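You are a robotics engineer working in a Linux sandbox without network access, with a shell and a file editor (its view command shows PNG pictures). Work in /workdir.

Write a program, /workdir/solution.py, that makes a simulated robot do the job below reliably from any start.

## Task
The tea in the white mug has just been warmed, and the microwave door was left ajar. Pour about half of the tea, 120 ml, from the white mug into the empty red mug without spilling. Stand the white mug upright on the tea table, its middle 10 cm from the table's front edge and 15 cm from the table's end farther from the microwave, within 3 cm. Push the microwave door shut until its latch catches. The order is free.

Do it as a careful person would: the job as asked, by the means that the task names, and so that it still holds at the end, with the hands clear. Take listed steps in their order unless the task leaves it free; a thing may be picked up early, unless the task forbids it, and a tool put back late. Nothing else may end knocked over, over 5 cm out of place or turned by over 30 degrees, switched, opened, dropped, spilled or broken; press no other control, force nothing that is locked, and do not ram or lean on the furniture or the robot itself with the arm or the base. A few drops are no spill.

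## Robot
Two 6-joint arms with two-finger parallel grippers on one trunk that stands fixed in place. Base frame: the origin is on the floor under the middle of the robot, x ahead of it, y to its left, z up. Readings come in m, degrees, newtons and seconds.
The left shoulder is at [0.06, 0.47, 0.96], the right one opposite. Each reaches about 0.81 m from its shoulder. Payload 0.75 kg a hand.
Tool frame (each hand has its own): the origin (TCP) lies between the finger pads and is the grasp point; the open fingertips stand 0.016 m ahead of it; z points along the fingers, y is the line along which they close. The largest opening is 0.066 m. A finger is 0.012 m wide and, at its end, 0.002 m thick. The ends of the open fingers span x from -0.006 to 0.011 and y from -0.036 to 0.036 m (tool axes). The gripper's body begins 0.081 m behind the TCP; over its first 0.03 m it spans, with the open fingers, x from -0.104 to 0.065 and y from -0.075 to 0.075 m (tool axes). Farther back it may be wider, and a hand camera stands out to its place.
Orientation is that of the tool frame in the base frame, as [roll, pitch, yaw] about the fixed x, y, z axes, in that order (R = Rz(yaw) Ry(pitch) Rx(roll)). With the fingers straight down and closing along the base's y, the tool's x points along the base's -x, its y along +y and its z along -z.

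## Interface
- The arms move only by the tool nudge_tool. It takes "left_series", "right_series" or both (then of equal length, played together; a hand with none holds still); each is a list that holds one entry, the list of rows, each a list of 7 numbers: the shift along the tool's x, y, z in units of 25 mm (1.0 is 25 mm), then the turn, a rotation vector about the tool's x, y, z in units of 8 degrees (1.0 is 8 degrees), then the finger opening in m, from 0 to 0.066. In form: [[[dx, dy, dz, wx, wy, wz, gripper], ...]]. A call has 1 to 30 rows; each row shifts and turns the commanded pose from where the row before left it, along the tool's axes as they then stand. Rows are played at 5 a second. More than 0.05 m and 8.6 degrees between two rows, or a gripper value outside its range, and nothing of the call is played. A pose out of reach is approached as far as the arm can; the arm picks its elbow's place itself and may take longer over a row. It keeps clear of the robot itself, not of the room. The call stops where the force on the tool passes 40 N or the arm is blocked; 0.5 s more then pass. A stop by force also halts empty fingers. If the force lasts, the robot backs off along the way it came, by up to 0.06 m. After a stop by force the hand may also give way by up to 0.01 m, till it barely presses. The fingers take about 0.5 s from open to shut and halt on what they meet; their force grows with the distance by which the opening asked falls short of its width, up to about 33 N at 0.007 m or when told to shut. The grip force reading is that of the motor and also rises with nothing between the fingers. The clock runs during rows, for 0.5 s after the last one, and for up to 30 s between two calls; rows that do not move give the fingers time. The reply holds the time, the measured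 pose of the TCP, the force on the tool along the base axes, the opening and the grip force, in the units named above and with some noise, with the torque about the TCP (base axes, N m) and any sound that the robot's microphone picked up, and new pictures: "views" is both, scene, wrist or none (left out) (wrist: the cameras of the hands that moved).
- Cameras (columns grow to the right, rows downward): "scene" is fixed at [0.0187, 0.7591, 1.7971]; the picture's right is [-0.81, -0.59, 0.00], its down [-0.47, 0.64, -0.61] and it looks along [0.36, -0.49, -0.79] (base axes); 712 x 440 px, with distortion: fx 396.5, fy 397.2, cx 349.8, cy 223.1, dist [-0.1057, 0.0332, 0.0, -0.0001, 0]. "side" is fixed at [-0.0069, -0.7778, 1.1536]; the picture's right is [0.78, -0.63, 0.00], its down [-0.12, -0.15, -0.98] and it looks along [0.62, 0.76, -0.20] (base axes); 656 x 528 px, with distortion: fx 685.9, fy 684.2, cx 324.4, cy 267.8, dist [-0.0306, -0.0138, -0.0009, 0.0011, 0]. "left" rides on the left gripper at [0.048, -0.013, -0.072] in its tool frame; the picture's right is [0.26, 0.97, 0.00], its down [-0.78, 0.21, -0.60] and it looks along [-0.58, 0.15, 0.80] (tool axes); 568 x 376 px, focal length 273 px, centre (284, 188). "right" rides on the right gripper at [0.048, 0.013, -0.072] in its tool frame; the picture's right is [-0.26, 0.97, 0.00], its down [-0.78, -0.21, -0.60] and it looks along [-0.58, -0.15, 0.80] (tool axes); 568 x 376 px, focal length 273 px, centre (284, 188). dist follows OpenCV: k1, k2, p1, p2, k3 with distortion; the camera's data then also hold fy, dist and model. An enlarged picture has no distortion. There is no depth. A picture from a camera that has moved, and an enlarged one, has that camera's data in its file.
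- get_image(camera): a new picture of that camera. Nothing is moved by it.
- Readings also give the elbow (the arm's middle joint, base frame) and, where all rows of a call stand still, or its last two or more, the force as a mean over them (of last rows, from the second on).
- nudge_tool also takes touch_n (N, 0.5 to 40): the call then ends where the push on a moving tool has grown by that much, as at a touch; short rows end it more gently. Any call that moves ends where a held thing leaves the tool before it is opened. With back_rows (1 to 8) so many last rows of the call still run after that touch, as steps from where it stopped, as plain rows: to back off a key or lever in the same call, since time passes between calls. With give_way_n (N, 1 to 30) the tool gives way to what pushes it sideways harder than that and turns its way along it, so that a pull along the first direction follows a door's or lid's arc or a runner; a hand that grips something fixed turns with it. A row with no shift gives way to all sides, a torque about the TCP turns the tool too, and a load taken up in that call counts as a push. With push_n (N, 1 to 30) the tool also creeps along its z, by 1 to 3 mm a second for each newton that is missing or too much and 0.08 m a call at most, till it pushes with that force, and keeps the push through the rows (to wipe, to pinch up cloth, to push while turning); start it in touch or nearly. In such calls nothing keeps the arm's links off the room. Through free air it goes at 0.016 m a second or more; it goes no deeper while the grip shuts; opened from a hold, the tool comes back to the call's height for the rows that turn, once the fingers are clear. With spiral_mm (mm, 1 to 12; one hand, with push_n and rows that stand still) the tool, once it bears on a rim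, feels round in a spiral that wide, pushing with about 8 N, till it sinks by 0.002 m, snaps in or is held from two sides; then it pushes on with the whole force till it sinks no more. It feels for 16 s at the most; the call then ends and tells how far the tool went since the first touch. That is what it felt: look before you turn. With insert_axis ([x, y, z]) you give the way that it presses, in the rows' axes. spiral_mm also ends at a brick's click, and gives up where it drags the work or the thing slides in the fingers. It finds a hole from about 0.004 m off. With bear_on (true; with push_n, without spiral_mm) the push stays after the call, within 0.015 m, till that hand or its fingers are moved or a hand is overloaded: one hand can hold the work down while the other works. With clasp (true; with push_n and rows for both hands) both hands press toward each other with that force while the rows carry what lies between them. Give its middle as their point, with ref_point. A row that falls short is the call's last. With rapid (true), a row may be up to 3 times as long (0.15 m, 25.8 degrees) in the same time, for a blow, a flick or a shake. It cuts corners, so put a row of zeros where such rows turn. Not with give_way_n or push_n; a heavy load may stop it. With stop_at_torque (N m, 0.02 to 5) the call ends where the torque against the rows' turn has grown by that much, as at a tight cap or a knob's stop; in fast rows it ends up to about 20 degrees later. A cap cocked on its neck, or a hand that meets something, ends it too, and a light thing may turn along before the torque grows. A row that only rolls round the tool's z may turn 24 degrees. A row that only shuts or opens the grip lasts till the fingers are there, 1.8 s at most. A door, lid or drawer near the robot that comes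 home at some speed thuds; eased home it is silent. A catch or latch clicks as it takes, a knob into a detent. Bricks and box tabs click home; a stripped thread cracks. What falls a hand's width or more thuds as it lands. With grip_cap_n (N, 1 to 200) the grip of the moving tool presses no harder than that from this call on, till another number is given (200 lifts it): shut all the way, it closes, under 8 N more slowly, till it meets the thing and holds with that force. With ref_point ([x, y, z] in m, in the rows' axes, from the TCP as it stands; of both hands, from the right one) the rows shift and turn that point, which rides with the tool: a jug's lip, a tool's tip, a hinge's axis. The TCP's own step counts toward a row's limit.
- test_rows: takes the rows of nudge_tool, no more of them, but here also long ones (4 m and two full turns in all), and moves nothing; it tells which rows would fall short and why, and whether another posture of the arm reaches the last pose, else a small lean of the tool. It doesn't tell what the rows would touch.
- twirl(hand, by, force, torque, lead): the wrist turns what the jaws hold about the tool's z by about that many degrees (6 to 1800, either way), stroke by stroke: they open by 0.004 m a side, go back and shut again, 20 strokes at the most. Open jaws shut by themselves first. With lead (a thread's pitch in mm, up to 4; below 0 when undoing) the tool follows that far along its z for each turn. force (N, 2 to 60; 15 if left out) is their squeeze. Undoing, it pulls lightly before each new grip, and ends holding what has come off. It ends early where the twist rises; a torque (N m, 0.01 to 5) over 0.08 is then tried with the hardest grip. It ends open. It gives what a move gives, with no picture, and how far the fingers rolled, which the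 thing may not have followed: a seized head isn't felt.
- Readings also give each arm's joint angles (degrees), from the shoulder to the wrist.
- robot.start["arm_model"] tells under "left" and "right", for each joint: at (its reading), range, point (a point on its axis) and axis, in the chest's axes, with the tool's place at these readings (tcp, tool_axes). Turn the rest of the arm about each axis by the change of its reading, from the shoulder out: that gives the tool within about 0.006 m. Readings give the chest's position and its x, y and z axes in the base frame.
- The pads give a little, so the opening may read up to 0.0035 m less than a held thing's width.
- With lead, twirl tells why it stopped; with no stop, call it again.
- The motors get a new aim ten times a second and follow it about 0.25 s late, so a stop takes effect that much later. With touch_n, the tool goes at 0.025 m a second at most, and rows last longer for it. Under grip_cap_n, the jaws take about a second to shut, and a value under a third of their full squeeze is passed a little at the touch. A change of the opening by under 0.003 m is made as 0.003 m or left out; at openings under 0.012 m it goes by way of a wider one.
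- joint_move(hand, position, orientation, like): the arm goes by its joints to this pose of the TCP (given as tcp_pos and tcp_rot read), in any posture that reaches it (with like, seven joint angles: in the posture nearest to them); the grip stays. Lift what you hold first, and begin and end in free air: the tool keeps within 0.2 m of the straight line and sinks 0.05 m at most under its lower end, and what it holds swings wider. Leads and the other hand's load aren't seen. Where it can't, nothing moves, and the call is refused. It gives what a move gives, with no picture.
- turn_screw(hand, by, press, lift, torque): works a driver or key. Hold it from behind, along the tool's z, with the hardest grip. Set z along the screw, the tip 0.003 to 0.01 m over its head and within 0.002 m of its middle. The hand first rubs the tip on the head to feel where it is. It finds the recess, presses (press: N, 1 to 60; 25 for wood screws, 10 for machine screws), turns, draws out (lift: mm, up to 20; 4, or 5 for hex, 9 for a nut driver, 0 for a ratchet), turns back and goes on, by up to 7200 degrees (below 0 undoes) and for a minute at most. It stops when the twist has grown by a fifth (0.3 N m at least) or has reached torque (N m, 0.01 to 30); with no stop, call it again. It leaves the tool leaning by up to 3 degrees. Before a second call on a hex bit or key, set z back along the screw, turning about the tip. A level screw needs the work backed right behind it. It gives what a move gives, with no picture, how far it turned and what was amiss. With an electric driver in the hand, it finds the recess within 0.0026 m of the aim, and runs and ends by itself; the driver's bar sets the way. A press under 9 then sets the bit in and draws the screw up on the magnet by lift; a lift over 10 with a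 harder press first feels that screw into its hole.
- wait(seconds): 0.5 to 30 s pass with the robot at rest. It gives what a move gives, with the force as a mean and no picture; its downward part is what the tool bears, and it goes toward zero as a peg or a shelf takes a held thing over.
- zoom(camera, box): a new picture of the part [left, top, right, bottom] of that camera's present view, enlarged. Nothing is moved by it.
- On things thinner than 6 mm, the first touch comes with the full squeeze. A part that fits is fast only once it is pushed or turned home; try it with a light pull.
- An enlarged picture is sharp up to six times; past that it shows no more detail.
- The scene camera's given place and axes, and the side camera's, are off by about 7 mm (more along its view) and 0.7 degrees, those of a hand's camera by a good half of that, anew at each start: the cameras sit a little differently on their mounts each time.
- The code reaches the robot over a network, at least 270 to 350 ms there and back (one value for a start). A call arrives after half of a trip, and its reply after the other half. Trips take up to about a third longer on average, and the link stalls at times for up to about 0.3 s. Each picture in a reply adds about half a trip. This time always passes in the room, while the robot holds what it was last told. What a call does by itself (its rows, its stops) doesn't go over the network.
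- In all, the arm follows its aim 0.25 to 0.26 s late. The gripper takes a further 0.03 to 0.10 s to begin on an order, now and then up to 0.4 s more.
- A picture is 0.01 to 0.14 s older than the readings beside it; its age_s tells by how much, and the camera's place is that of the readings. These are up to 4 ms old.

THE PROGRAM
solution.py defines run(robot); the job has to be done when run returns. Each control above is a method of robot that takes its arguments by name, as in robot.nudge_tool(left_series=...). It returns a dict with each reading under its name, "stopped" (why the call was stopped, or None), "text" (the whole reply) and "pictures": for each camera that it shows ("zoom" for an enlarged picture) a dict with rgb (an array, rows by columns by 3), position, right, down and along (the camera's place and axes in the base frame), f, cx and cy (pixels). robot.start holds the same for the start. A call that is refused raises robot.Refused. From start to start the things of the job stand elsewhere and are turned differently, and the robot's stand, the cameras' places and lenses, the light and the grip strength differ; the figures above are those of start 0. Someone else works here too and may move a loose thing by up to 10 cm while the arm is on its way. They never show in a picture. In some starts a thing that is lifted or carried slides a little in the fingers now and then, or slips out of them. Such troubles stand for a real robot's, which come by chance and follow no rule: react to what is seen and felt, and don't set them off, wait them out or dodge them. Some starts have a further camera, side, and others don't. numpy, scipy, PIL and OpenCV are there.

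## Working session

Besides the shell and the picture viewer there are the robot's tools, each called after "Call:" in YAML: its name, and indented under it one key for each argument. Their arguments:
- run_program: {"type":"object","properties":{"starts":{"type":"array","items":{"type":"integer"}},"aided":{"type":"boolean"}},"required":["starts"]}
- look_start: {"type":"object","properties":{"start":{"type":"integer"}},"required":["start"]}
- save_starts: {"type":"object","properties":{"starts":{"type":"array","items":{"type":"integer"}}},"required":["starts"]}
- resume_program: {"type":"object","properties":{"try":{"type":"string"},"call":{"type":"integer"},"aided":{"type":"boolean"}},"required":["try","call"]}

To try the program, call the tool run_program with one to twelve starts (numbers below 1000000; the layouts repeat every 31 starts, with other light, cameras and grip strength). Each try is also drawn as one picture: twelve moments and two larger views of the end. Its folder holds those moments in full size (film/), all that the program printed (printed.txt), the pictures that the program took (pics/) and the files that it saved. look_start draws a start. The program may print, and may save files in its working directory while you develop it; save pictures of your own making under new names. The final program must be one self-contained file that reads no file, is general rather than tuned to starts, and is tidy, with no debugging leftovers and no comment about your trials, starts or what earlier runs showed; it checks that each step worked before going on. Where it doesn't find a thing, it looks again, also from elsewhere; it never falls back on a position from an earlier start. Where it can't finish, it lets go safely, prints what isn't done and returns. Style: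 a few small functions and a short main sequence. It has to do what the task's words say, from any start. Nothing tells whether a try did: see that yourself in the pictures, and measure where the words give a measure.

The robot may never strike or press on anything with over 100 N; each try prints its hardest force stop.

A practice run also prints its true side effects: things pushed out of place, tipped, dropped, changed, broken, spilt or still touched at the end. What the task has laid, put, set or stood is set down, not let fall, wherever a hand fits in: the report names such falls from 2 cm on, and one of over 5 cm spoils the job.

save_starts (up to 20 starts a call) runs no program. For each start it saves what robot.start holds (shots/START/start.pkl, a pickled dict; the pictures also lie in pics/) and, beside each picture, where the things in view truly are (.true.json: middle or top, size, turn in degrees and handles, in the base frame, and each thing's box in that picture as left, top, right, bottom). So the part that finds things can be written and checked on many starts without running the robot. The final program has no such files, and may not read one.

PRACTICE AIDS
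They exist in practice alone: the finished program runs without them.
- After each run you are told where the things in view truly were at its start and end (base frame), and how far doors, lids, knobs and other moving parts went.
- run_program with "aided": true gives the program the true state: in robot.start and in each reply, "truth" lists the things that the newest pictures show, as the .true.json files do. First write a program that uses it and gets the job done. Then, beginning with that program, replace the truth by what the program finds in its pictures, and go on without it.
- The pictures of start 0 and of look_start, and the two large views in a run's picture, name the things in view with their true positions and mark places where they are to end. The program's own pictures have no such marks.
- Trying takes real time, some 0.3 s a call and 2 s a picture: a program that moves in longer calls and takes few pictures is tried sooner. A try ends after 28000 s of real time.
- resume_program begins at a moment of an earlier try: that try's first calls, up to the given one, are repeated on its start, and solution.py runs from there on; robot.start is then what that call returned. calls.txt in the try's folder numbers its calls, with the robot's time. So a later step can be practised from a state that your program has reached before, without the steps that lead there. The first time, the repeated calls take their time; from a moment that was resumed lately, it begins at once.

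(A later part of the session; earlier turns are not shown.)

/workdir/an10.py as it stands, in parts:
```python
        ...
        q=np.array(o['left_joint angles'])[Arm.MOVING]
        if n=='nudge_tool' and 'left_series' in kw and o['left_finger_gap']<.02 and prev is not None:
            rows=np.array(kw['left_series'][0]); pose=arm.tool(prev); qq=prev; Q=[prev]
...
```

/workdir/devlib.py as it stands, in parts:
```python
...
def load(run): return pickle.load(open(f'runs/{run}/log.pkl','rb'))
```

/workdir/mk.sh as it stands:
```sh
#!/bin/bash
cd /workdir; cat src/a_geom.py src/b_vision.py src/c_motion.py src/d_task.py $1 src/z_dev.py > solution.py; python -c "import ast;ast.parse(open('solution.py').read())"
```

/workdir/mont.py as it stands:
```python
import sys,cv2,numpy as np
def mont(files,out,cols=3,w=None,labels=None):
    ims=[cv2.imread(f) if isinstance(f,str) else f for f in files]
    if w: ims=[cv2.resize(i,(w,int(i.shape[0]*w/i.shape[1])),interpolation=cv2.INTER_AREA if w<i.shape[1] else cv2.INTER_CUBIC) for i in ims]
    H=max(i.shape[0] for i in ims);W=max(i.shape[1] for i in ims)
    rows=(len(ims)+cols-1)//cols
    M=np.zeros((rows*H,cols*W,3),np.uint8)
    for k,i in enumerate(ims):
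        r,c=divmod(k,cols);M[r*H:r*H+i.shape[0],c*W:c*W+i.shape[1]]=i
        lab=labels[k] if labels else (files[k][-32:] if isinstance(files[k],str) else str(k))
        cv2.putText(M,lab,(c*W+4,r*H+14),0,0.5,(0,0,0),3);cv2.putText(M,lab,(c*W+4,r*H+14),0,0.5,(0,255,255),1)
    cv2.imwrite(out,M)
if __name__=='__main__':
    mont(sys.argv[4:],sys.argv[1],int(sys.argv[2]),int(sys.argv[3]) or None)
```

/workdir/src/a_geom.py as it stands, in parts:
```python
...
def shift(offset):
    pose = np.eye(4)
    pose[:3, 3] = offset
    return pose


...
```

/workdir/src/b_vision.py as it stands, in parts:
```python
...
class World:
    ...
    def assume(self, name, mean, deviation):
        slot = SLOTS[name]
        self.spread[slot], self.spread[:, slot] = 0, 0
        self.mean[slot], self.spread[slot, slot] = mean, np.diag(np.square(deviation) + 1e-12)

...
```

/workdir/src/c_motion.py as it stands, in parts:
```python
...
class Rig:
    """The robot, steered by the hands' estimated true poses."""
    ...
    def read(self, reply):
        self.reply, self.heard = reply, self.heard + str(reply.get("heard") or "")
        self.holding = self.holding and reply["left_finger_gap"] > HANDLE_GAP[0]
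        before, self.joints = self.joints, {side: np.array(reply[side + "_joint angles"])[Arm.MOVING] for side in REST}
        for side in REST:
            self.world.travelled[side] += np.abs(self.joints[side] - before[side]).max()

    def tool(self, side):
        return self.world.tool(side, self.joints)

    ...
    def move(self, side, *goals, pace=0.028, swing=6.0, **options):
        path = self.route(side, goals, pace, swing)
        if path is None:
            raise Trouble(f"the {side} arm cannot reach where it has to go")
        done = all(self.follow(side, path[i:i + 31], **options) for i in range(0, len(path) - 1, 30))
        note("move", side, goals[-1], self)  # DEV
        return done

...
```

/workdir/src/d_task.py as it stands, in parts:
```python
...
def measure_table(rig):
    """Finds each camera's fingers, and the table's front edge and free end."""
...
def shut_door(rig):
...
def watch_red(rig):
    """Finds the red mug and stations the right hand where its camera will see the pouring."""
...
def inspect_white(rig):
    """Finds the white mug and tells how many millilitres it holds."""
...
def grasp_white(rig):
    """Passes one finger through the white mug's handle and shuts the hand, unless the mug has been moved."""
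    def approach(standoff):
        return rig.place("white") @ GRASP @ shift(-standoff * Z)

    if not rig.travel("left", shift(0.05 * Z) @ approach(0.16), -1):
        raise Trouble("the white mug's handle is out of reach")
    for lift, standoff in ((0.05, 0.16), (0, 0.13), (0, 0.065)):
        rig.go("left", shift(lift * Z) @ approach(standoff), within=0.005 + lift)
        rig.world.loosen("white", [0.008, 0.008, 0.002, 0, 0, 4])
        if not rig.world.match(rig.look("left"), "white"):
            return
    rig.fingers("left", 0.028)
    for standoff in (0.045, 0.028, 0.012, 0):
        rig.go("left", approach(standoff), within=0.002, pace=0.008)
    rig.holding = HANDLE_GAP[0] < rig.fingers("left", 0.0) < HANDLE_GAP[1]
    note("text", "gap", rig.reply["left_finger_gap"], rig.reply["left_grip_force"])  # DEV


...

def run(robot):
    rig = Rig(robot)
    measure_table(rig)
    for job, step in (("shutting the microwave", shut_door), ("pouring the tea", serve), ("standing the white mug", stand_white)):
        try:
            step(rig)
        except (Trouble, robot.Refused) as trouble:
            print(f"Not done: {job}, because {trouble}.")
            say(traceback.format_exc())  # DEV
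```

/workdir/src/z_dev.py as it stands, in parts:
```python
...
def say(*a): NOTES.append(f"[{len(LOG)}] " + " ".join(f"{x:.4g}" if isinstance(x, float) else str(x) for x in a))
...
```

View /workdir/v/m1.jpg

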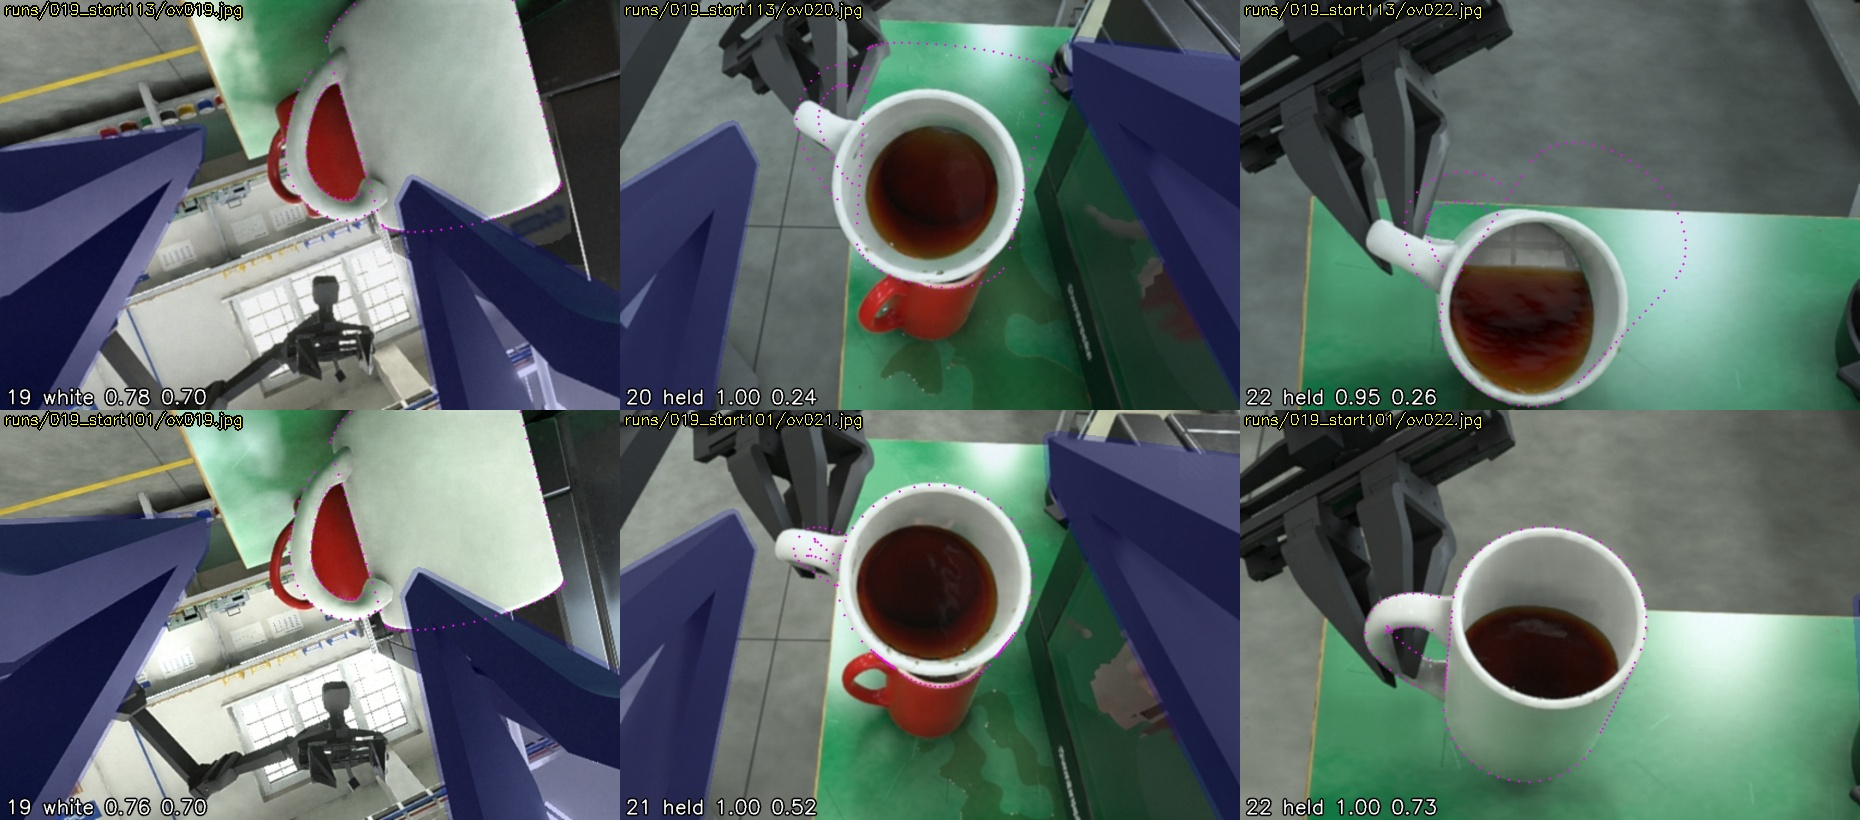

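```bash
cd /workdir && sed -n 42,50p runs/019_start101/calls.txt | cut -c1-300; python - <<'EOF'
import pickle,numpy as np
np.set_printoptions(precision=3,suppress=True,linewidth=200)
s,L=pickle.load(open('runs/019_start101/log.pkl','rb'))
for i in (43,44,45,46):
    n,kw,o=L[i]; print(i+1,n,np.array(kw['left_series'][0]).shape,o['time'],o['left_finger_gap'],o['left_grip_force'],o.get('heard'),o['text'][:200].replace('\n',' | '))
rows={k:L[k-1][1]['left_series'][0] for k in (45,46,47)}
open('x3.py','w').write('ROWS='+repr({k:np.round(v,5).tolist() for k,v in rows.items()})+'''
def run(robot):
    k=0
    def shot(lab):
        nonlocal k
        o=robot.zoom(camera="right",box=[134,20,434,300]); cv2.imwrite(f"z{k:02d}.jpg",o["pictures"]["zoom"]["rgb"][:,:,::-1]); k+=1
        say(lab,o["time"],[ {a:b for a,b in t.items() if a not in("box","name","size")} for t in o.get("truth",[]) if t["name"]=="mug" and t["centre"][2]<1.05])
    shot("start")
    for c in (45,46):
        r=ROWS[c]; n=len(r) if c==45 else 2
        for i in range(0,len(r),n):
            o=robot.nudge_tool(left_series=[r[i:i+n]]); say(c,i,o["left_tcp_pos"],o["left_finger_gap"],o["left_grip_force"]); shot("")
''')
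EOF
./mk.sh x3.py
```

```text
42 73.4 s nudge_tool
43 74.4 s nudge_tool
44 76.5 s nudge_tool
45 78.5 s nudge_tool
46 81.3 s nudge_tool
47 85.3 s nudge_tool
48 85.7 s zoom
49 87.3 s nudge_tool
50 93.6 s nudge_tool
44 nudge_tool (5, 7) 76.5 0.0102 33.7 None time: 76.5 | left_tcp_pos: [0.4889, 0.168, 0.8215] | left_tcp_rot: [128.2, 44.0, 49.3] | left_force: [-6.2, 1.7, 3.3] | left_mean force: [-6.71, 2.94, 3.04] | left_torque: [-0.36, -0.22, 0.04] | left_finger_gap: 
45 nudge_tool (6, 7) 78.5 0.0095 33.2 None time: 78.5 | left_tcp_pos: [0.4905, 0.1683, 0.8342] | left_tcp_rot: [129.1, 44.2, 50.4] | left_force: [13.5, -4.5, -17.8] | left_torque: [-0.33, 0.25, -0.14] | left_finger_gap: 0.0095 | left_grip_force: 33.2 | left
46 nudge_tool (10, 7) 81.3 0.0099 33.2 None time: 81.3 | left_tcp_pos: [0.4834, 0.1672, 0.9441] | left_tcp_rot: [126.8, 40.2, 39.6] | left_force: [0.3, -2.9, -15.4] | left_torque: [0.16, 0.18, 0.31] | left_finger_gap: 0.0099 | left_grip_force: 33.2 | left_jo
47 nudge_tool (13, 7) 85.3 0.0101 33.0 None time: 85.3 | left_tcp_pos: [0.4565, 0.0404, 1.0067] | left_tcp_rot: [127.3, 40.0, 34.6] | left_force: [-13.7, 11.7, -4.6] | left_torque: [-0.02, 0.5, -0.3] | left_finger_gap: 0.0101 | left_grip_force: 33.0 | left_j
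```

Call:
resume_program:
  try: "019_start101"
  call: 44
  aided: true

```text
start 101: the program ran to its end; ended at 77 s after 1 calls; force stops 0; side effects: mug is still touched; picture: runs/020_start101/film.png
truly, at the start (base frame, m): mug middle [0.532, 0.165, 0.827], turned 180.0 degrees; mug middle [0.525, 0.058, 0.827], turned -168.0 degrees; tea table top [0.56, 0.05, 0.78], turned 90.0 degrees; microwave door middle [0.602, -0.029, 0.916], turned to 20.0 degrees (shut 0.0, open 100.0); teaspoon middle [0.51, -0.14, 0.787], turned -90.0 degrees; microwave power dial middle [0.63, -0.253, 0.967], turned to 180.0 degrees (shut 0.0, open 180.0); microwave timer dial middle [0.63, -0.253, 0.874], turned to 0.0 degrees (shut 0.0, open 300.0)
truly, at the end (base frame, m): mug middle [0.532, 0.165, 0.828], turned 180.0 degrees; mug middle [0.525, 0.058, 0.827], turned -168.0 degrees; tea table top [0.56, 0.05, 0.78], turned 90.0 degrees; microwave door middle [0.658, -0.034, 0.916], turned to -0.0 degrees (shut 0.0, open 100.0); kettle switch middle [0.713, 0.293, 0.818], turned to 0.0 degrees (shut 0.0, open 14.0); microwave power dial middle [0.63, -0.253, 0.967], turned to 180.0 degrees (shut 0.0, open 180.0); mug middle [0.8, -0.032, 1.087], turned 90.0 degrees; microwave timer dial middle [0.63, -0.253, 0.874], turned to 0.0 degrees (shut 0.0, open 300.0); teaspoon middle [0.51, -0.14, 0.787], turned -90.0 degrees; kettle middle [0.81, 0.317, 0.894], turned -90.0 degrees; microwave turntable middle [0.793, -0.042, 0.828], turned to 0.0 degrees (shut 0.0, open 90.0); kettle base middle [0.81, 0.348, 0.791], turned -90.0 degrees; kettle lid middle [0.811, 0.345, 0.995], turned to -0.0 degrees (shut 0.0, open 82.0); sponge middle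 [0.611, -0.324, 0.796]
truly, parts that move: microwave door turns from 0 (shut) to 100 (open) degrees: 20 at the start, -0 to 20 on the way, -0 at the end; microwave power dial turns from 0 (shut) to 180 (open) degrees: 180 at the start, 180 to 180 on the way, 180 at the end; microwave timer dial turns from 0 (shut) to 300 (open) degrees: 0 at the start, 0 to 0 on the way, 0 at the end; kettle lid turns from 0 (shut) to 82 (open) degrees: -0 at the start, -0 to -0 on the way, -0 at the end; kettle switch turns from 0 (shut) to 14 (open) degrees: 0 at the start, 0 to 0 on the way, 0 at the end; microwave turntable turns from 0 (shut) to 90 (open) degrees: 0 at the start, 0 to 0 on the way, 0 at the end
hot
    say(lab,o["time"],[ {a:b for a,b in t.items() if a not in("box","name","size")} for t in o.get("truth",[]) if t["name"]=="mug" and t["centre"][2]<1.05])
            ~^^^^^^^^
KeyError: 'time'
```

```bash
cd /workdir && sed -i 's/say(lab,o\["time"\],/say(lab,/' x3.py && ./mk.sh x3.py
```

```text
(no output)
```

Call:
resume_program:
  try: "019_start101"
  call: 44
  aided: true

```text
start 101: the program ran to its end; ended at 89 s after 13 calls; force stops 0; side effects: mug is still touched; picture: runs/021_start101/film.png
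truly, at the start (base frame, m): mug middle [0.532, 0.165, 0.827], turned 180.0 degrees; mug middle [0.525, 0.058, 0.827], turned -168.0 degrees; tea table top [0.56, 0.05, 0.78], turned 90.0 degrees; microwave door middle [0.602, -0.029, 0.916], turned to 20.0 degrees (shut 0.0, open 100.0); teaspoon middle [0.51, -0.14, 0.787], turned -90.0 degrees; microwave power dial middle [0.63, -0.253, 0.967], turned to 180.0 degrees (shut 0.0, open 180.0); microwave timer dial middle [0.63, -0.253, 0.874], turned to 0.0 degrees (shut 0.0, open 300.0)
truly, at the end (base frame, m): mug middle [0.53, 0.158, 0.951], turned 171.0 degrees; mug middle [0.525, 0.058, 0.827], turned -168.0 degrees; tea table top [0.56, 0.05, 0.78], turned 90.0 degrees; microwave door middle [0.658, -0.034, 0.916], turned to -0.0 degrees (shut 0.0, open 100.0); microwave power dial middle [0.63, -0.253, 0.967], turned to 180.0 degrees (shut 0.0, open 180.0); kettle switch middle [0.713, 0.293, 0.818], turned to 0.0 degrees (shut 0.0, open 14.0); mug middle [0.8, -0.032, 1.087], turned 90.0 degrees; microwave timer dial middle [0.63, -0.253, 0.874], turned to 0.0 degrees (shut 0.0, open 300.0); teaspoon middle [0.51, -0.14, 0.787], turned -90.0 degrees; kettle middle [0.81, 0.317, 0.894], turned -90.0 degrees; kettle lid middle [0.811, 0.345, 0.995], turned to -0.0 degrees (shut 0.0, open 82.0); microwave turntable middle [0.793, -0.042, 0.828], turned to 0.0 degrees (shut 0.0, open 90.0); kettle base middle [0.81, 0.348, 0.791], turned -90.0 degrees; sponge middle [0.611, -0.324, 0.796]
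truly, parts that move: microwave door turns from 0 (shut) to 100 (open) degrees: 20 at the start, -0 to 20 on the way, -0 at the end; microwave power dial turns from 0 (shut) to 180 (open) degrees: 180 at the start, 180 to 180 on the way, 180 at the end; microwave timer dial turns from 0 (shut) to 300 (open) degrees: 0 at the start, 0 to 0 on the way, 0 at the end; kettle switch turns from 0 (shut) to 14 (open) degrees: 0 at the start, 0 to 0 on the way, 0 at the end; microwave turntable turns from 0 (shut) to 90 (open) degrees: 0 at the start, 0 to 0 on the way, 0 at the end; kettle lid turns from 0 (shut) to 82 (open) degrees: -0 at the start, -0 to -0 on the way, -0 at the end
```

```bash
cd /workdir && cat runs/021_start101/notes.txt | cut -c1-420; python mont.py v/m1.jpg 4 460 runs/021_start101/z*.jpg
```

```text
[1] start [{'centre': [0.532, 0.165, 0.828], 'yaw': 180.0, 'tilt': 0, 'foot_top_z': [0.78, 0.875], 'handles': [[0.479, 0.165, 0.835]]}, {'centre': [0.525, 0.058, 0.827], 'yaw': -168.0, 'tilt': 0, 'foot_top_z': [0.78, 0.875], 'handles': [[0.473, 0.047, 0.835]]}]
[2] 45 0 [0.4907, 0.1686, 0.834] 0.0095 32.2
[3]  [{'centre': [0.536, 0.166, 0.835], 'yaw': -180.0, 'tilt': 6, 'foot_top_z': [0.782, 0.889], 'handles': [[0.483, 0.166, 0.849]]}, {'centre': [0.525, 0.058, 0.827], 'yaw': -168.0, 'tilt': 0, 'foot_top_z': [0.78, 0.875], 'handles': [[0.473, 0.047, 0.835]]}]
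[4] 46 0 [0.4892, 0.1673, 0.8555] 0.0095 32.7
[5]  [{'centre': [0.535, 0.164, 0.857], 'yaw': 179.0, 'tilt': 5, 'foot_top_z': [0.805, 0.91], 'handles': [[0.482, 0.165, 0.87]]}, {'centre': [0.525, 0.058, 0.827], 'yaw': -168.0, 'tilt': 0, 'foot_top_z': [0.78, 0.875], 'handles': [[0.473, 0.047, 0.835]]}]
[6] 46 2 [0.4884, 0.1682, 0.8785] 0.0095 32.7
[7]  [{'centre': [0.535, 0.163, 0.882], 'yaw': 177.0, 'tilt': 4, 'foot_top_z': [0.83, 0.933], 'handles': [[0.482, 0.166, 0.893]]}, {'centre': [0.525, 0.058, 0.827], 'yaw': -168.0, 'tilt': 0, 'foot_top_z': [0.78, 0.875], 'handles': [[0.473, 0.047, 0.835]]}]
[8] 46 4 [0.4862, 0.1677, 0.9007] 0.0095 33.4
[9]  [{'centre': [0.532, 0.161, 0.904], 'yaw': 175.0, 'tilt': 3, 'foot_top_z': [0.853, 0.955], 'handles': [[0.479, 0.166, 0.915]]}, {'centre': [0.525, 0.058, 0.827], 'yaw': -168.0, 'tilt': 0, 'foot_top_z': [0.78, 0.875], 'handles': [[0.473, 0.047, 0.835]]}]
[10] 46 6 [0.4839, 0.1677, 0.9241] 0.0095 32.9
[11]  [{'centre': [0.53, 0.16, 0.928], 'yaw': 173.0, 'tilt': 3, 'foot_top_z': [0.877, 0.979], 'handles': [[0.477, 0.166, 0.938]]}, {'centre': [0.525, 0.058, 0.827], 'yaw': -168.0, 'tilt': 0, 'foot_top_z': [0.78, 0.875], 'handles': [[0.473, 0.047, 0.835]]}]
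[12] 46 8 [0.4841, 0.1675, 0.9458] 0.0095 33.3
[13]  [{'centre': [0.53, 0.158, 0.951], 'yaw': 171.0, 'tilt': 2, 'foot_top_z': [0.901, 1.001], 'handles': [[0.478, 0.166, 0.961]]}, {'centre': [0.525, 0.058, 0.827], 'yaw': -168.0, 'tilt': 0, 'foot_top_z': [0.78, 0.875], 'handles': [[0.473, 0.047, 0.835]]}]
```

View /workdir/v/m1.jpg

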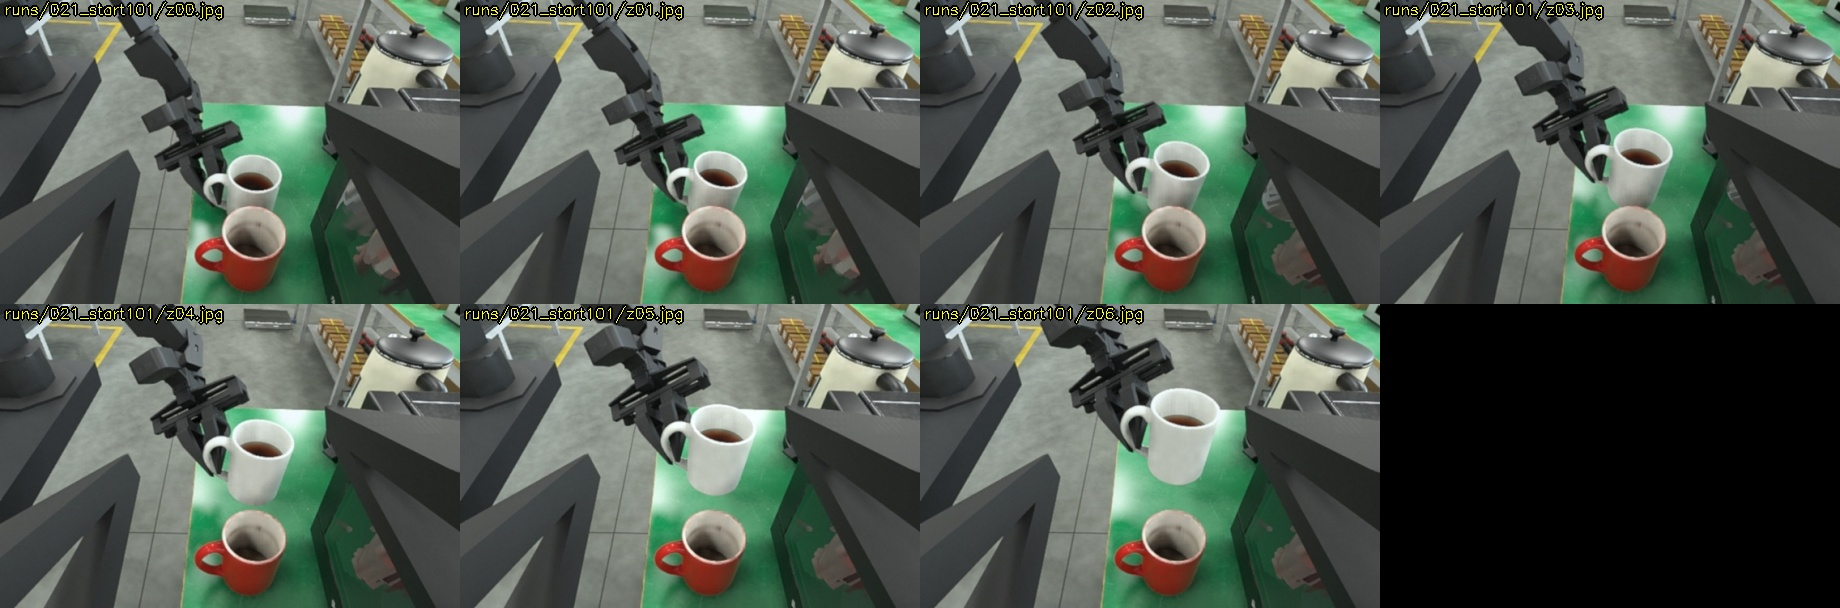

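```bash
cd /workdir && python - <<'EOF'
s=open('x3.py').read()
s=s[:s.index('    for c in')]+'''    o=robot.zoom(camera="scene",box=[230,100,480,300]); cv2.imwrite("z09.jpg",o["pictures"]["zoom"]["rgb"][:,:,::-1])
    o=robot.get_image(camera="left"); cv2.imwrite("z10.jpg",o["pictures"]["left"]["rgb"][:,:,::-1])
'''
open('x4.py','w').write(s)
EOF
./mk.sh x4.py
```

```text
(no output)
```

Call:
resume_program:
  try: "019_start101"
  call: 46
  aided: true

```text
start 101: the program ran to its end; ended at 83 s after 3 calls; force stops 0; side effects: mug is still touched; picture: runs/022_start101/film.png
truly, at the start (base frame, m): mug middle [0.532, 0.165, 0.827], turned 180.0 degrees; mug middle [0.525, 0.058, 0.827], turned -168.0 degrees; tea table top [0.56, 0.05, 0.78], turned 90.0 degrees; microwave door middle [0.602, -0.029, 0.916], turned to 20.0 degrees (shut 0.0, open 100.0); teaspoon middle [0.51, -0.14, 0.787], turned -90.0 degrees; microwave power dial middle [0.63, -0.253, 0.967], turned to 180.0 degrees (shut 0.0, open 180.0); microwave timer dial middle [0.63, -0.253, 0.874], turned to 0.0 degrees (shut 0.0, open 300.0)
truly, at the end (base frame, m): mug middle [0.53, 0.158, 0.95], turned 172.0 degrees; mug middle [0.525, 0.058, 0.827], turned -168.0 degrees; tea table top [0.56, 0.05, 0.78], turned 90.0 degrees; microwave door middle [0.658, -0.034, 0.916], turned to -0.0 degrees (shut 0.0, open 100.0); microwave power dial middle [0.63, -0.253, 0.967], turned to 180.0 degrees (shut 0.0, open 180.0); kettle switch middle [0.713, 0.293, 0.818], turned to 0.0 degrees (shut 0.0, open 14.0); mug middle [0.8, -0.032, 1.087], turned 90.0 degrees; microwave timer dial middle [0.63, -0.253, 0.874], turned to 0.0 degrees (shut 0.0, open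 300.0); teaspoon middle [0.51, -0.14, 0.787], turned -90.0 degrees; kettle middle [0.81, 0.317, 0.894], turned -90.0 degrees; kettle lid middle [0.811, 0.345, 0.995], turned to -0.0 degrees (shut 0.0, open 82.0); microwave turntable middle [0.793, -0.042, 0.828], turned to 0.0 degrees (shut 0.0, open 90.0); kettle base middle [0.81, 0.348, 0.791], turned -90.0 degrees; sponge middle [0.611, -0.324, 0.796]
truly, parts that move: microwave door turns from 0 (shut) to 100 (open) degrees: 20 at the start, -0 to 20 on the way, -0 at the end; microwave power dial turns from 0 (shut) to 180 (open) degrees: 180 at the start, 180 to 180 on the way, 180 at the end; microwave timer dial turns from 0 (shut) to 300 (open) degrees: 0 at the start, 0 to 0 on the way, 0 at the end; kettle switch turns from 0 (shut) to 14 (open) degrees: 0 at the start, 0 to 0 on the way, 0 at the end; microwave turntable turns from 0 (shut) to 90 (open) degrees: 0 at the start, 0 to 0 on the way, 0 at the end; kettle lid turns from 0 (shut) to 82 (open) degrees: -0 at the start, -0 to -0 on the way, -0 at the end
```

```bash
cd /workdir && cat runs/022_start101/notes.txt | cut -c1-420; python mont.py v/m1.jpg 3 560 runs/022_start101/z*.jpg
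```

```text
[1] start [{'centre': [0.53, 0.158, 0.949], 'yaw': 172.0, 'tilt': 2, 'foot_top_z': [0.899, 0.999], 'handles': [[0.477, 0.166, 0.958]]}, {'centre': [0.525, 0.058, 0.827], 'yaw': -168.0, 'tilt': 0, 'foot_top_z': [0.78, 0.875], 'handles': [[0.473, 0.047, 0.835]]}]
```

View /workdir/v/m1.jpg

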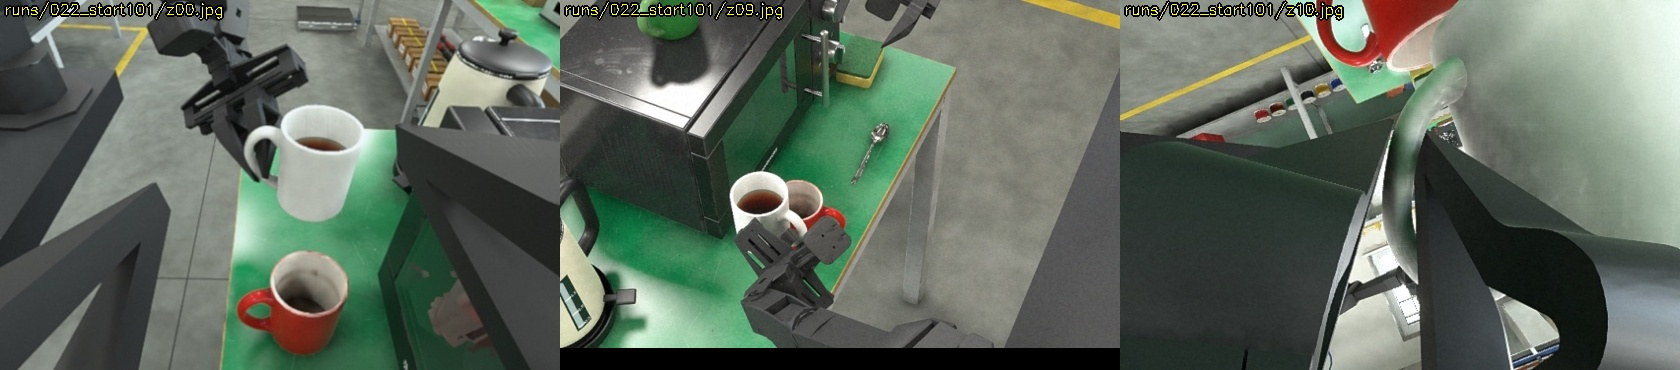

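```bash
cd /workdir && sed -e 's/for c in (45,46)/for c in (47,)/' x3.py > x5.py && ./mk.sh x5.py
```

```text
(no output)
```

Call:
resume_program:
  try: "019_start101"
  call: 46
  aided: true

```text
start 101: the program ran to its end; ended at 94 s after 15 calls; force stops 0; side effects: mug is still touched; picture: runs/023_start101/film.png
truly, at the start (base frame, m): mug middle [0.532, 0.165, 0.827], turned 180.0 degrees; mug middle [0.525, 0.058, 0.827], turned -168.0 degrees; tea table top [0.56, 0.05, 0.78], turned 90.0 degrees; microwave door middle [0.602, -0.029, 0.916], turned to 20.0 degrees (shut 0.0, open 100.0); teaspoon middle [0.51, -0.14, 0.787], turned -90.0 degrees; microwave power dial middle [0.63, -0.253, 0.967], turned to 180.0 degrees (shut 0.0, open 180.0); microwave timer dial middle [0.63, -0.253, 0.874], turned to 0.0 degrees (shut 0.0, open 300.0)
truly, at the end (base frame, m): mug middle [0.504, 0.028, 1.011], turned 167.0 degrees; mug middle [0.525, 0.058, 0.827], turned -168.0 degrees; tea table top [0.56, 0.05, 0.78], turned 90.0 degrees; microwave door middle [0.658, -0.034, 0.916], turned to -0.0 degrees (shut 0.0, open 100.0); microwave power dial middle [0.63, -0.253, 0.967], turned to 180.0 degrees (shut 0.0, open 180.0); teaspoon middle [0.51, -0.14, 0.787], turned -90.0 degrees; mug middle [0.8, -0.032, 1.087], turned 90.0 degrees; microwave timer dial middle [0.63, -0.253, 0.874], turned to 0.0 degrees (shut 0.0, open 300.0); microwave turntable middle [0.793, -0.042, 0.828], turned to 0.0 degrees (shut 0.0, open 90.0); kettle switch middle [0.713, 0.293, 0.818], turned to 0.0 degrees (shut 0.0, open 14.0); sponge middle [0.611, -0.324, 0.796]
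truly, parts that move: microwave door turns from 0 (shut) to 100 (open) degrees: 20 at the start, -0 to 20 on the way, -0 at the end; microwave power dial turns from 0 (shut) to 180 (open) degrees: 180 at the start, 180 to 180 on the way, 180 at the end; microwave timer dial turns from 0 (shut) to 300 (open) degrees: 0 at the start, 0 to 0 on the way, 0 at the end; kettle switch turns from 0 (shut) to 14 (open) degrees: 0 at the start, 0 to 0 on the way, 0 at the end; microwave turntable turns from 0 (shut) to 90 (open) degrees: 0 at the start, 0 to 0 on the way, 0 at the end; kettle lid turns from 0 (shut) to 82 (open) degrees: -0 at the start, -0 to -0 on the way, -0 at the end
```

```bash
cd /workdir && cat runs/023_start101/notes.txt | cut -c1-140; python mont.py v/m1.jpg 4 460 runs/023_start101/z*.jpg; ./mk.sh x4.py
```

```text
[1] start [{'centre': [0.53, 0.158, 0.949], 'yaw': 172.0, 'tilt': 2, 'foot_top_z': [0.899, 0.999], 'handles': [[0.477, 0.166, 0.958]]}, {'ce
[2] 47 0 [0.4774, 0.1479, 0.9556] 0.0095 32.2
[3]  [{'centre': [0.524, 0.138, 0.96], 'yaw': 171.0, 'tilt': 2, 'foot_top_z': [0.91, 1.01], 'handles': [[0.471, 0.146, 0.97]]}, {'centre': [
[4] 47 2 [0.4739, 0.1282, 0.9663] 0.0095 32.5
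[5]  [{'centre': [0.521, 0.117, 0.971], 'yaw': 170.0, 'tilt': 2, 'foot_top_z': [0.921, 1.021], 'handles': [[0.468, 0.126, 0.981]]}, {'centre
[6] 47 4 [0.4697, 0.1091, 0.9779] 0.0095 33
[7]  [{'centre': [0.516, 0.097, 0.983], 'yaw': 169.0, 'tilt': 2, 'foot_top_z': [0.933, 1.033], 'handles': [[0.464, 0.107, 0.992]]}, {'centre
[8] 47 6 [0.4662, 0.0899, 0.9904] 0.0095 33.2
[9]  [{'centre': [0.513, 0.078, 0.995], 'yaw': 169.0, 'tilt': 2, 'foot_top_z': [0.946, 1.045], 'handles': [[0.46, 0.088, 1.004]]}, {'centre'
[10] 47 8 [0.4614, 0.0696, 0.9944] 0.0095 33.3
[11]  [{'centre': [0.508, 0.057, 0.999], 'yaw': 168.0, 'tilt': 2, 'foot_top_z': [0.948, 1.049], 'handles': [[0.456, 0.068, 1.008]]}, {'centr
[12] 47 10 [0.4592, 0.0507, 1.0024] 0.0095 32.8
[13]  [{'centre': [0.506, 0.038, 1.007], 'yaw': 167.0, 'tilt': 2, 'foot_top_z': [0.957, 1.057], 'handles': [[0.454, 0.049, 1.017]]}, {'centr
[14] 47 12 [0.4572, 0.0408, 1.0064] 0.0095 33.2
[15]  [{'centre': [0.504, 0.028, 1.011], 'yaw': 167.0, 'tilt': 2, 'foot_top_z': [0.96, 1.061], 'handles': [[0.452, 0.039, 1.02]]}, {'centre'
```

Call:
resume_program:
  try: "019_start101"
  call: 47
  aided: true

```text
start 101: the program ran to its end; ended at 87 s after 3 calls; force stops 0; side effects: mug is still touched; picture: runs/024_start101/film.png
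truly, at the start (base frame, m): mug middle [0.532, 0.165, 0.827], turned 180.0 degrees; mug middle [0.525, 0.058, 0.827], turned -168.0 degrees; tea table top [0.56, 0.05, 0.78], turned 90.0 degrees; microwave door middle [0.602, -0.029, 0.916], turned to 20.0 degrees (shut 0.0, open 100.0); teaspoon middle [0.51, -0.14, 0.787], turned -90.0 degrees; microwave power dial middle [0.63, -0.253, 0.967], turned to 180.0 degrees (shut 0.0, open 180.0); microwave timer dial middle [0.63, -0.253, 0.874], turned to 0.0 degrees (shut 0.0, open 300.0)
truly, at the end (base frame, m): mug middle [0.504, 0.026, 1.011], turned 167.0 degrees; mug middle [0.525, 0.058, 0.827], turned -168.0 degrees; tea table top [0.56, 0.05, 0.78], turned 90.0 degrees; microwave door middle [0.658, -0.034, 0.916], turned to -0.0 degrees (shut 0.0, open 100.0); microwave power dial middle [0.63, -0.253, 0.967], turned to 180.0 degrees (shut 0.0, open 180.0); teaspoon middle [0.51, -0.14, 0.787], turned -90.0 degrees; mug middle [0.8, -0.032, 1.087], turned 90.0 degrees; microwave timer dial middle [0.63, -0.253, 0.874], turned to 0.0 degrees (shut 0.0, open 300.0); microwave turntable middle [0.793, -0.042, 0.828], turned to 0.0 degrees (shut 0.0, open 90.0); kettle switch middle [0.713, 0.293, 0.818], turned to 0.0 degrees (shut 0.0, open 14.0); sponge middle [0.611, -0.324, 0.796]
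truly, parts that move: microwave door turns from 0 (shut) to 100 (open) degrees: 20 at the start, -0 to 20 on the way, -0 at the end; microwave power dial turns from 0 (shut) to 180 (open) degrees: 180 at the start, 180 to 180 on the way, 180 at the end; microwave timer dial turns from 0 (shut) to 300 (open) degrees: 0 at the start, 0 to 0 on the way, 0 at the end; kettle switch turns from 0 (shut) to 14 (open) degrees: 0 at the start, 0 to 0 on the way, 0 at the end; microwave turntable turns from 0 (shut) to 90 (open) degrees: 0 at the start, 0 to 0 on the way, 0 at the end; kettle lid turns from 0 (shut) to 82 (open) degrees: -0 at the start, -0 to -0 on the way, -0 at the end
```

```bash
cd /workdir && cat runs/024_start101/notes.txt | cut -c1-420; python mont.py v/m1.jpg 4 460 runs/023_start101/z*.jpg runs/024_start101/z*.jpg
```

```text
[1] start [{'centre': [0.504, 0.027, 1.011], 'yaw': 167.0, 'tilt': 2, 'foot_top_z': [0.961, 1.061], 'handles': [[0.452, 0.038, 1.02]]}, {'centre': [0.525, 0.058, 0.827], 'yaw': -168.0, 'tilt': 0, 'foot_top_z': [0.78, 0.875], 'handles': [[0.473, 0.047, 0.835]]}]
```

View /workdir/v/m1.jpg

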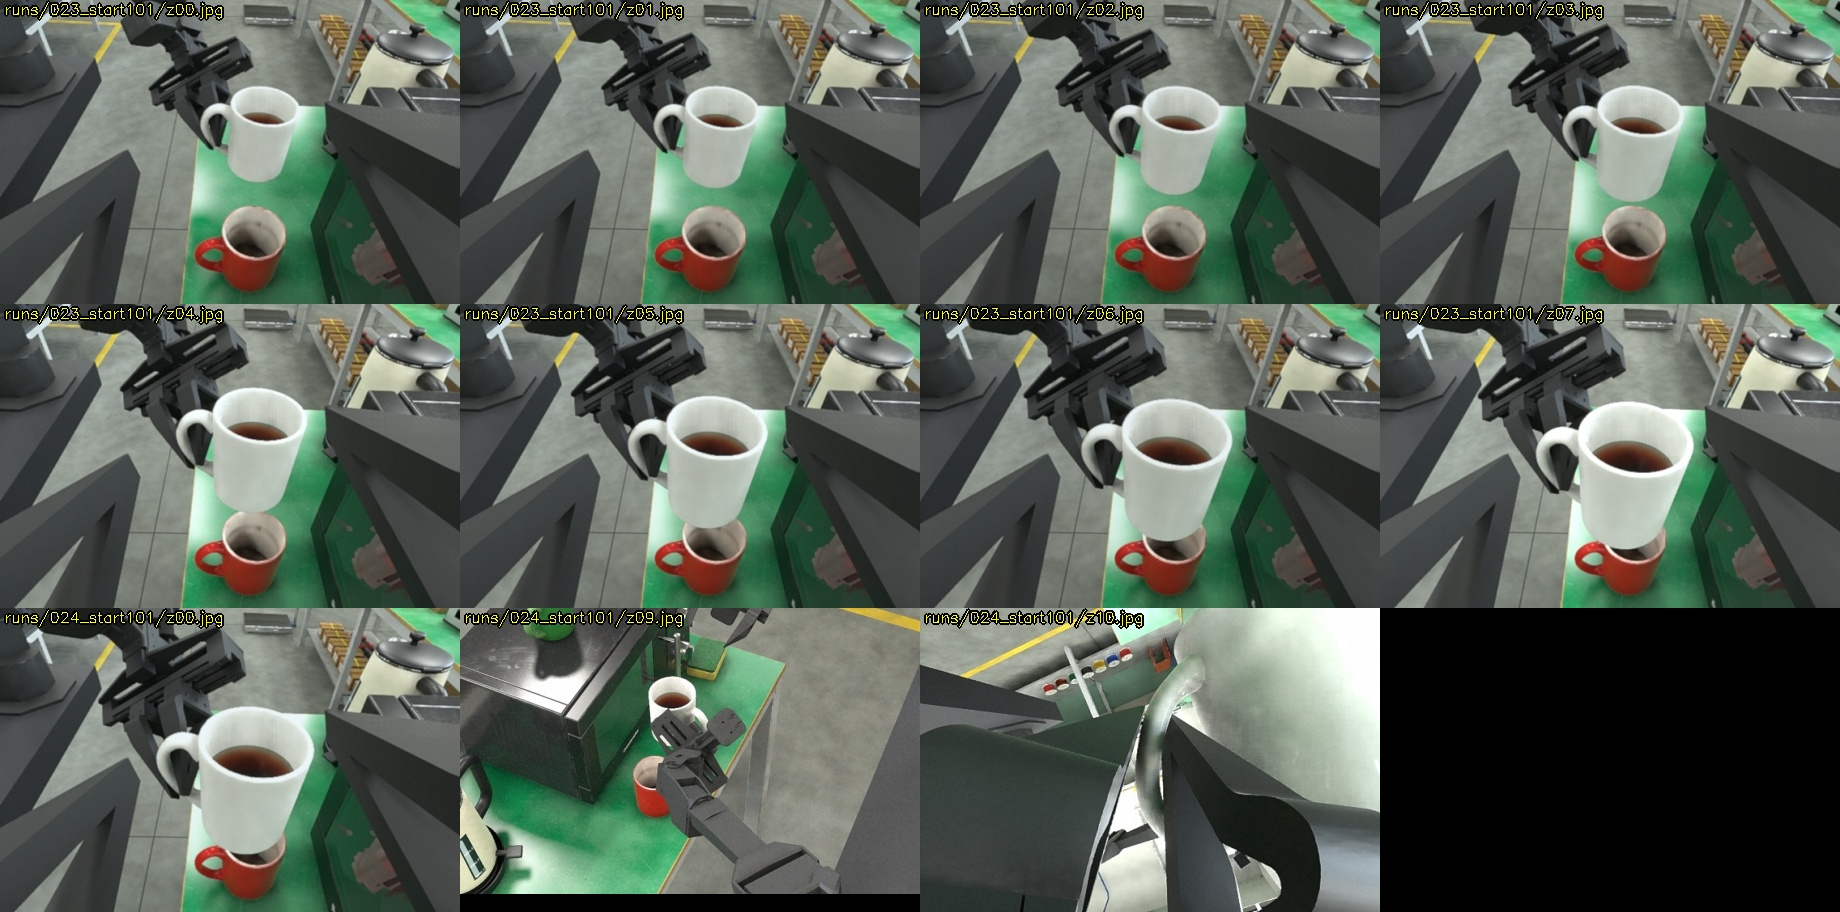

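```bash
cd /workdir && cat > x6.py <<'EOF'

SHOT = [0]
def shot(rig, lab):
    o = rig.robot.zoom(camera="right", box=[134, 0, 434, 280]); cv2.imwrite(f"z{SHOT[0]:02d}.jpg", o["pictures"]["zoom"]["rgb"][:, :, ::-1]); SHOT[0] += 1
    say("SHOT", lab, rig.reply["time"], rig.reply["left_finger_gap"], rig.reply["left_grip_force"], rig.reply["left_tcp_pos"], [(t["centre"], t["yaw"], t["tilt"], t["handles"]) for t in o.get("truth", []) if t["name"] == "mug" and t["centre"][2] < 1.05], rig.reply.get("heard"))
def run(robot):
    rig = Rig(robot); measure_table(rig); shut_door(rig); watch_red(rig); inspect_white(rig); grasp_white(rig)
    rig.world.assume("held", [0, 0, 0, 2, -4, 8], [0.005, 0.006, 0.005, 3, 4, 6])
    shot(rig, "grasp")
    for k in range(9):
        rig.move("left", shift(0.015 * Z) @ rig.tool("left"), pace=0.008); shot(rig, k)
    for k in range(6):
        rig.move("left", shift(0.03 * Y) @ rig.tool("left"), pace=0.012); shot(rig, k)
EOF
./mk.sh x6.py
```

```text
(no output)
```

Call:
run_program:
  starts: [101,113,67]
  aided: true

```text
start 101: the program ran to its end; ended at 99 s after 70 calls; force stops 0; side effects: mug is still touched; picture: runs/025_start101/film.png
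truly, at the start (base frame, m): mug middle [0.532, 0.165, 0.827], turned 180.0 degrees; mug middle [0.525, 0.058, 0.827], turned -168.0 degrees; tea table top [0.56, 0.05, 0.78], turned 90.0 degrees; microwave door middle [0.602, -0.029, 0.916], turned to 20.0 degrees (shut 0.0, open 100.0); teaspoon middle [0.51, -0.14, 0.787], turned -90.0 degrees; microwave power dial middle [0.63, -0.253, 0.967], turned to 180.0 degrees (shut 0.0, open 180.0); microwave timer dial middle [0.63, -0.253, 0.874], turned to 0.0 degrees (shut 0.0, open 300.0)
truly, at the end (base frame, m): mug middle [0.527, 0.345, 1.006], turned -175.0 degrees; mug middle [0.525, 0.058, 0.827], turned -168.0 degrees; tea table top [0.56, 0.05, 0.78], turned 90.0 degrees; microwave door middle [0.658, -0.034, 0.916], turned to -0.0 degrees (shut 0.0, open 100.0); microwave power dial middle [0.63, -0.253, 0.967], turned to 180.0 degrees (shut 0.0, open 180.0); kettle switch middle [0.713, 0.293, 0.818], turned to 0.0 degrees (shut 0.0, open 14.0); mug middle [0.8, -0.032, 1.087], turned 90.0 degrees; kettle lid middle [0.811, 0.345, 0.995], turned to -0.0 degrees (shut 0.0, open 82.0); microwave timer dial middle [0.63, -0.253, 0.874], turned to 0.0 degrees (shut 0.0, open 300.0); teaspoon middle [0.51, -0.14, 0.787], turned -90.0 degrees; kettle middle [0.81, 0.317, 0.894], turned -90.0 degrees; kettle base middle [0.81, 0.348, 0.791], turned -90.0 degrees; microwave turntable middle [0.793, -0.042, 0.828], turned to 0.0 degrees (shut 0.0, open 90.0); sponge middle [0.611, -0.324, 0.796]
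truly, parts that move: microwave door turns from 0 (shut) to 100 (open) degrees: 20 at the start, 0 to 20 on the way, -0 at the end; microwave power dial turns from 0 (shut) to 180 (open) degrees: 180 at the start, 180 to 180 on the way, 180 at the end; microwave timer dial turns from 0 (shut) to 300 (open) degrees: 0 at the start, 0 to 0 on the way, 0 at the end; kettle lid turns from 0 (shut) to 82 (open) degrees: -0 at the start, -0 to -0 on the way, -0 at the end; kettle switch turns from 0 (shut) to 14 (open) degrees: 0 at the start, 0 to 0 on the way, 0 at the end; microwave turntable turns from 0 (shut) to 90 (open) degrees: 0 at the start, 0 to 0 on the way, 0 at the end

start 113: the program ran to its end; ended at 107 s after 80 calls; force stops 0; side effects: mug tipped; spilled 74 ml or g; mug is still touched; something was spilt; picture: runs/025_start113/film.png
truly, at the start (base frame, m): mug middle [0.526, 0.019, 0.827], turned 180.0 degrees; mug middle [0.511, -0.107, 0.827], turned -139.0 degrees; microwave door middle [0.602, -0.129, 0.916], turned to 20.0 degrees (shut 0.0, open 100.0); microwave power dial middle [0.63, -0.353, 0.967], turned to 180.0 degrees (shut 0.0, open 180.0); teaspoon middle [0.51, -0.273, 0.787], turned -90.0 degrees; microwave timer dial middle [0.63, -0.353, 0.874], turned to 0.0 degrees (shut 0.0, open 300.0); sponge middle [0.611, -0.424, 0.796]
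truly, at the end (base frame, m): mug middle [0.532, 0.175, 0.959], turned 177.0 degrees; mug middle [0.509, -0.11, 0.827], turned -139.0 degrees; tea table top [0.56, -0.05, 0.78], turned 90.0 degrees; microwave door middle [0.658, -0.134, 0.916], turned to -0.0 degrees (shut 0.0, open 100.0); microwave power dial middle [0.63, -0.353, 0.967], turned to 180.0 degrees (shut 0.0, open 180.0); kettle switch middle [0.713, 0.193, 0.818], turned to 0.0 degrees (shut 0.0, open 14.0); microwave timer dial middle [0.63, -0.353, 0.874], turned to 0.0 degrees (shut 0.0, open 300.0); kettle lid middle [0.811, 0.245, 0.995], turned to -0.0 degrees (shut 0.0, open 82.0); teaspoon middle [0.51, -0.273, 0.787], turned -90.0 degrees; mug middle [0.8, -0.132, 1.087], turned 90.0 degrees; kettle middle [0.81, 0.217, 0.894], turned -90.0 degrees; kettle base middle [0.81, 0.248, 0.791], turned -90.0 degrees; sponge middle [0.611, -0.424, 0.796]; microwave turntable middle [0.793, -0.142, 0.828], turned to 0.0 degrees (shut 0.0, open 90.0)
truly, parts that move: microwave door turns from 0 (shut) to 100 (open) degrees: 20 at the start, -0 to 20 on the way, -0 at the end; microwave power dial turns from 0 (shut) to 180 (open) degrees: 180 at the start, 180 to 180 on the way, 180 at the end; microwave timer dial turns from 0 (shut) to 300 (open) degrees: 0 at the start, 0 to 0 on the way, 0 at the end; kettle lid turns from 0 (shut) to 82 (open) degrees: -0 at the start, -0 to -0 on the way, -0 at the end; kettle switch turns from 0 (shut) to 14 (open) degrees: 0 at the start, 0 to 0 on the way, 0 at the end; microwave turntable turns from 0 (shut) to 90 (open) degrees: 0 at the start, 0 to 0 on the way, 0 at the end

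start 67: the program ran to its end; ended at 57 s after 32 calls; force stops 0; side effects: none; picture: runs/025_start67/film.png
truly, at the start (base frame, m): mug middle [0.547, 0.023, 0.827], turned 180.0 degrees; mug middle [0.495, -0.114, 0.827], turned -173.0 degrees; microwave door middle [0.602, -0.129, 0.916], turned to 20.0 degrees (shut 0.0, open 100.0); teaspoon middle [0.51, -0.289, 0.787], turned -90.0 degrees; microwave power dial middle [0.63, -0.353, 0.967], turned to 180.0 degrees (shut 0.0, open 180.0); microwave timer dial middle [0.63, -0.353, 0.874], turned to 0.0 degrees (shut 0.0, open 300.0)
truly, at the end (base frame, m): mug middle [0.547, 0.023, 0.827], turned 180.0 degrees; mug middle [0.495, -0.114, 0.827], turned -173.0 degrees; microwave door middle [0.658, -0.134, 0.916], turned to -0.0 degrees (shut 0.0, open 100.0); microwave power dial middle [0.63, -0.353, 0.967], turned to 180.0 degrees (shut 0.0, open 180.0); microwave timer dial middle [0.63, -0.353, 0.874], turned to 0.0 degrees (shut 0.0, open 300.0); teaspoon middle [0.51, -0.289, 0.787], turned -90.0 degrees; mug middle [0.8, -0.132, 1.087], turned 90.0 degrees; sponge middle [0.611, -0.424, 0.796]
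truly, parts that move: microwave door turns from 0 (shut) to 100 (open) degrees: 20 at the start, -0 to 20 on the way, -0 at the end; microwave power dial turns from 0 (shut) to 180 (open) degrees: 180 at the start, 180 to 180 on the way, 180 at the end; microwave timer dial turns from 0 (shut) to 300 (open) degrees: 0 at the start, 0 to 0 on the way, 0 at the end; kettle lid turns from 0 (shut) to 82 (open) degrees: -0 at the start, -0 to -0 on the way, -0 at the end; kettle switch turns from 0 (shut) to 14 (open) degrees: 0 at the start, 0 to 0 on the way, 0 at the end; microwave turntable turns from 0 (shut) to 90 (open) degrees: 0 at the start, 0 to 0 on the way, 0 at the end
 67, in call
           ~~~~~~~~~~~~^^
Refused: it found no way there; nothing moved
```

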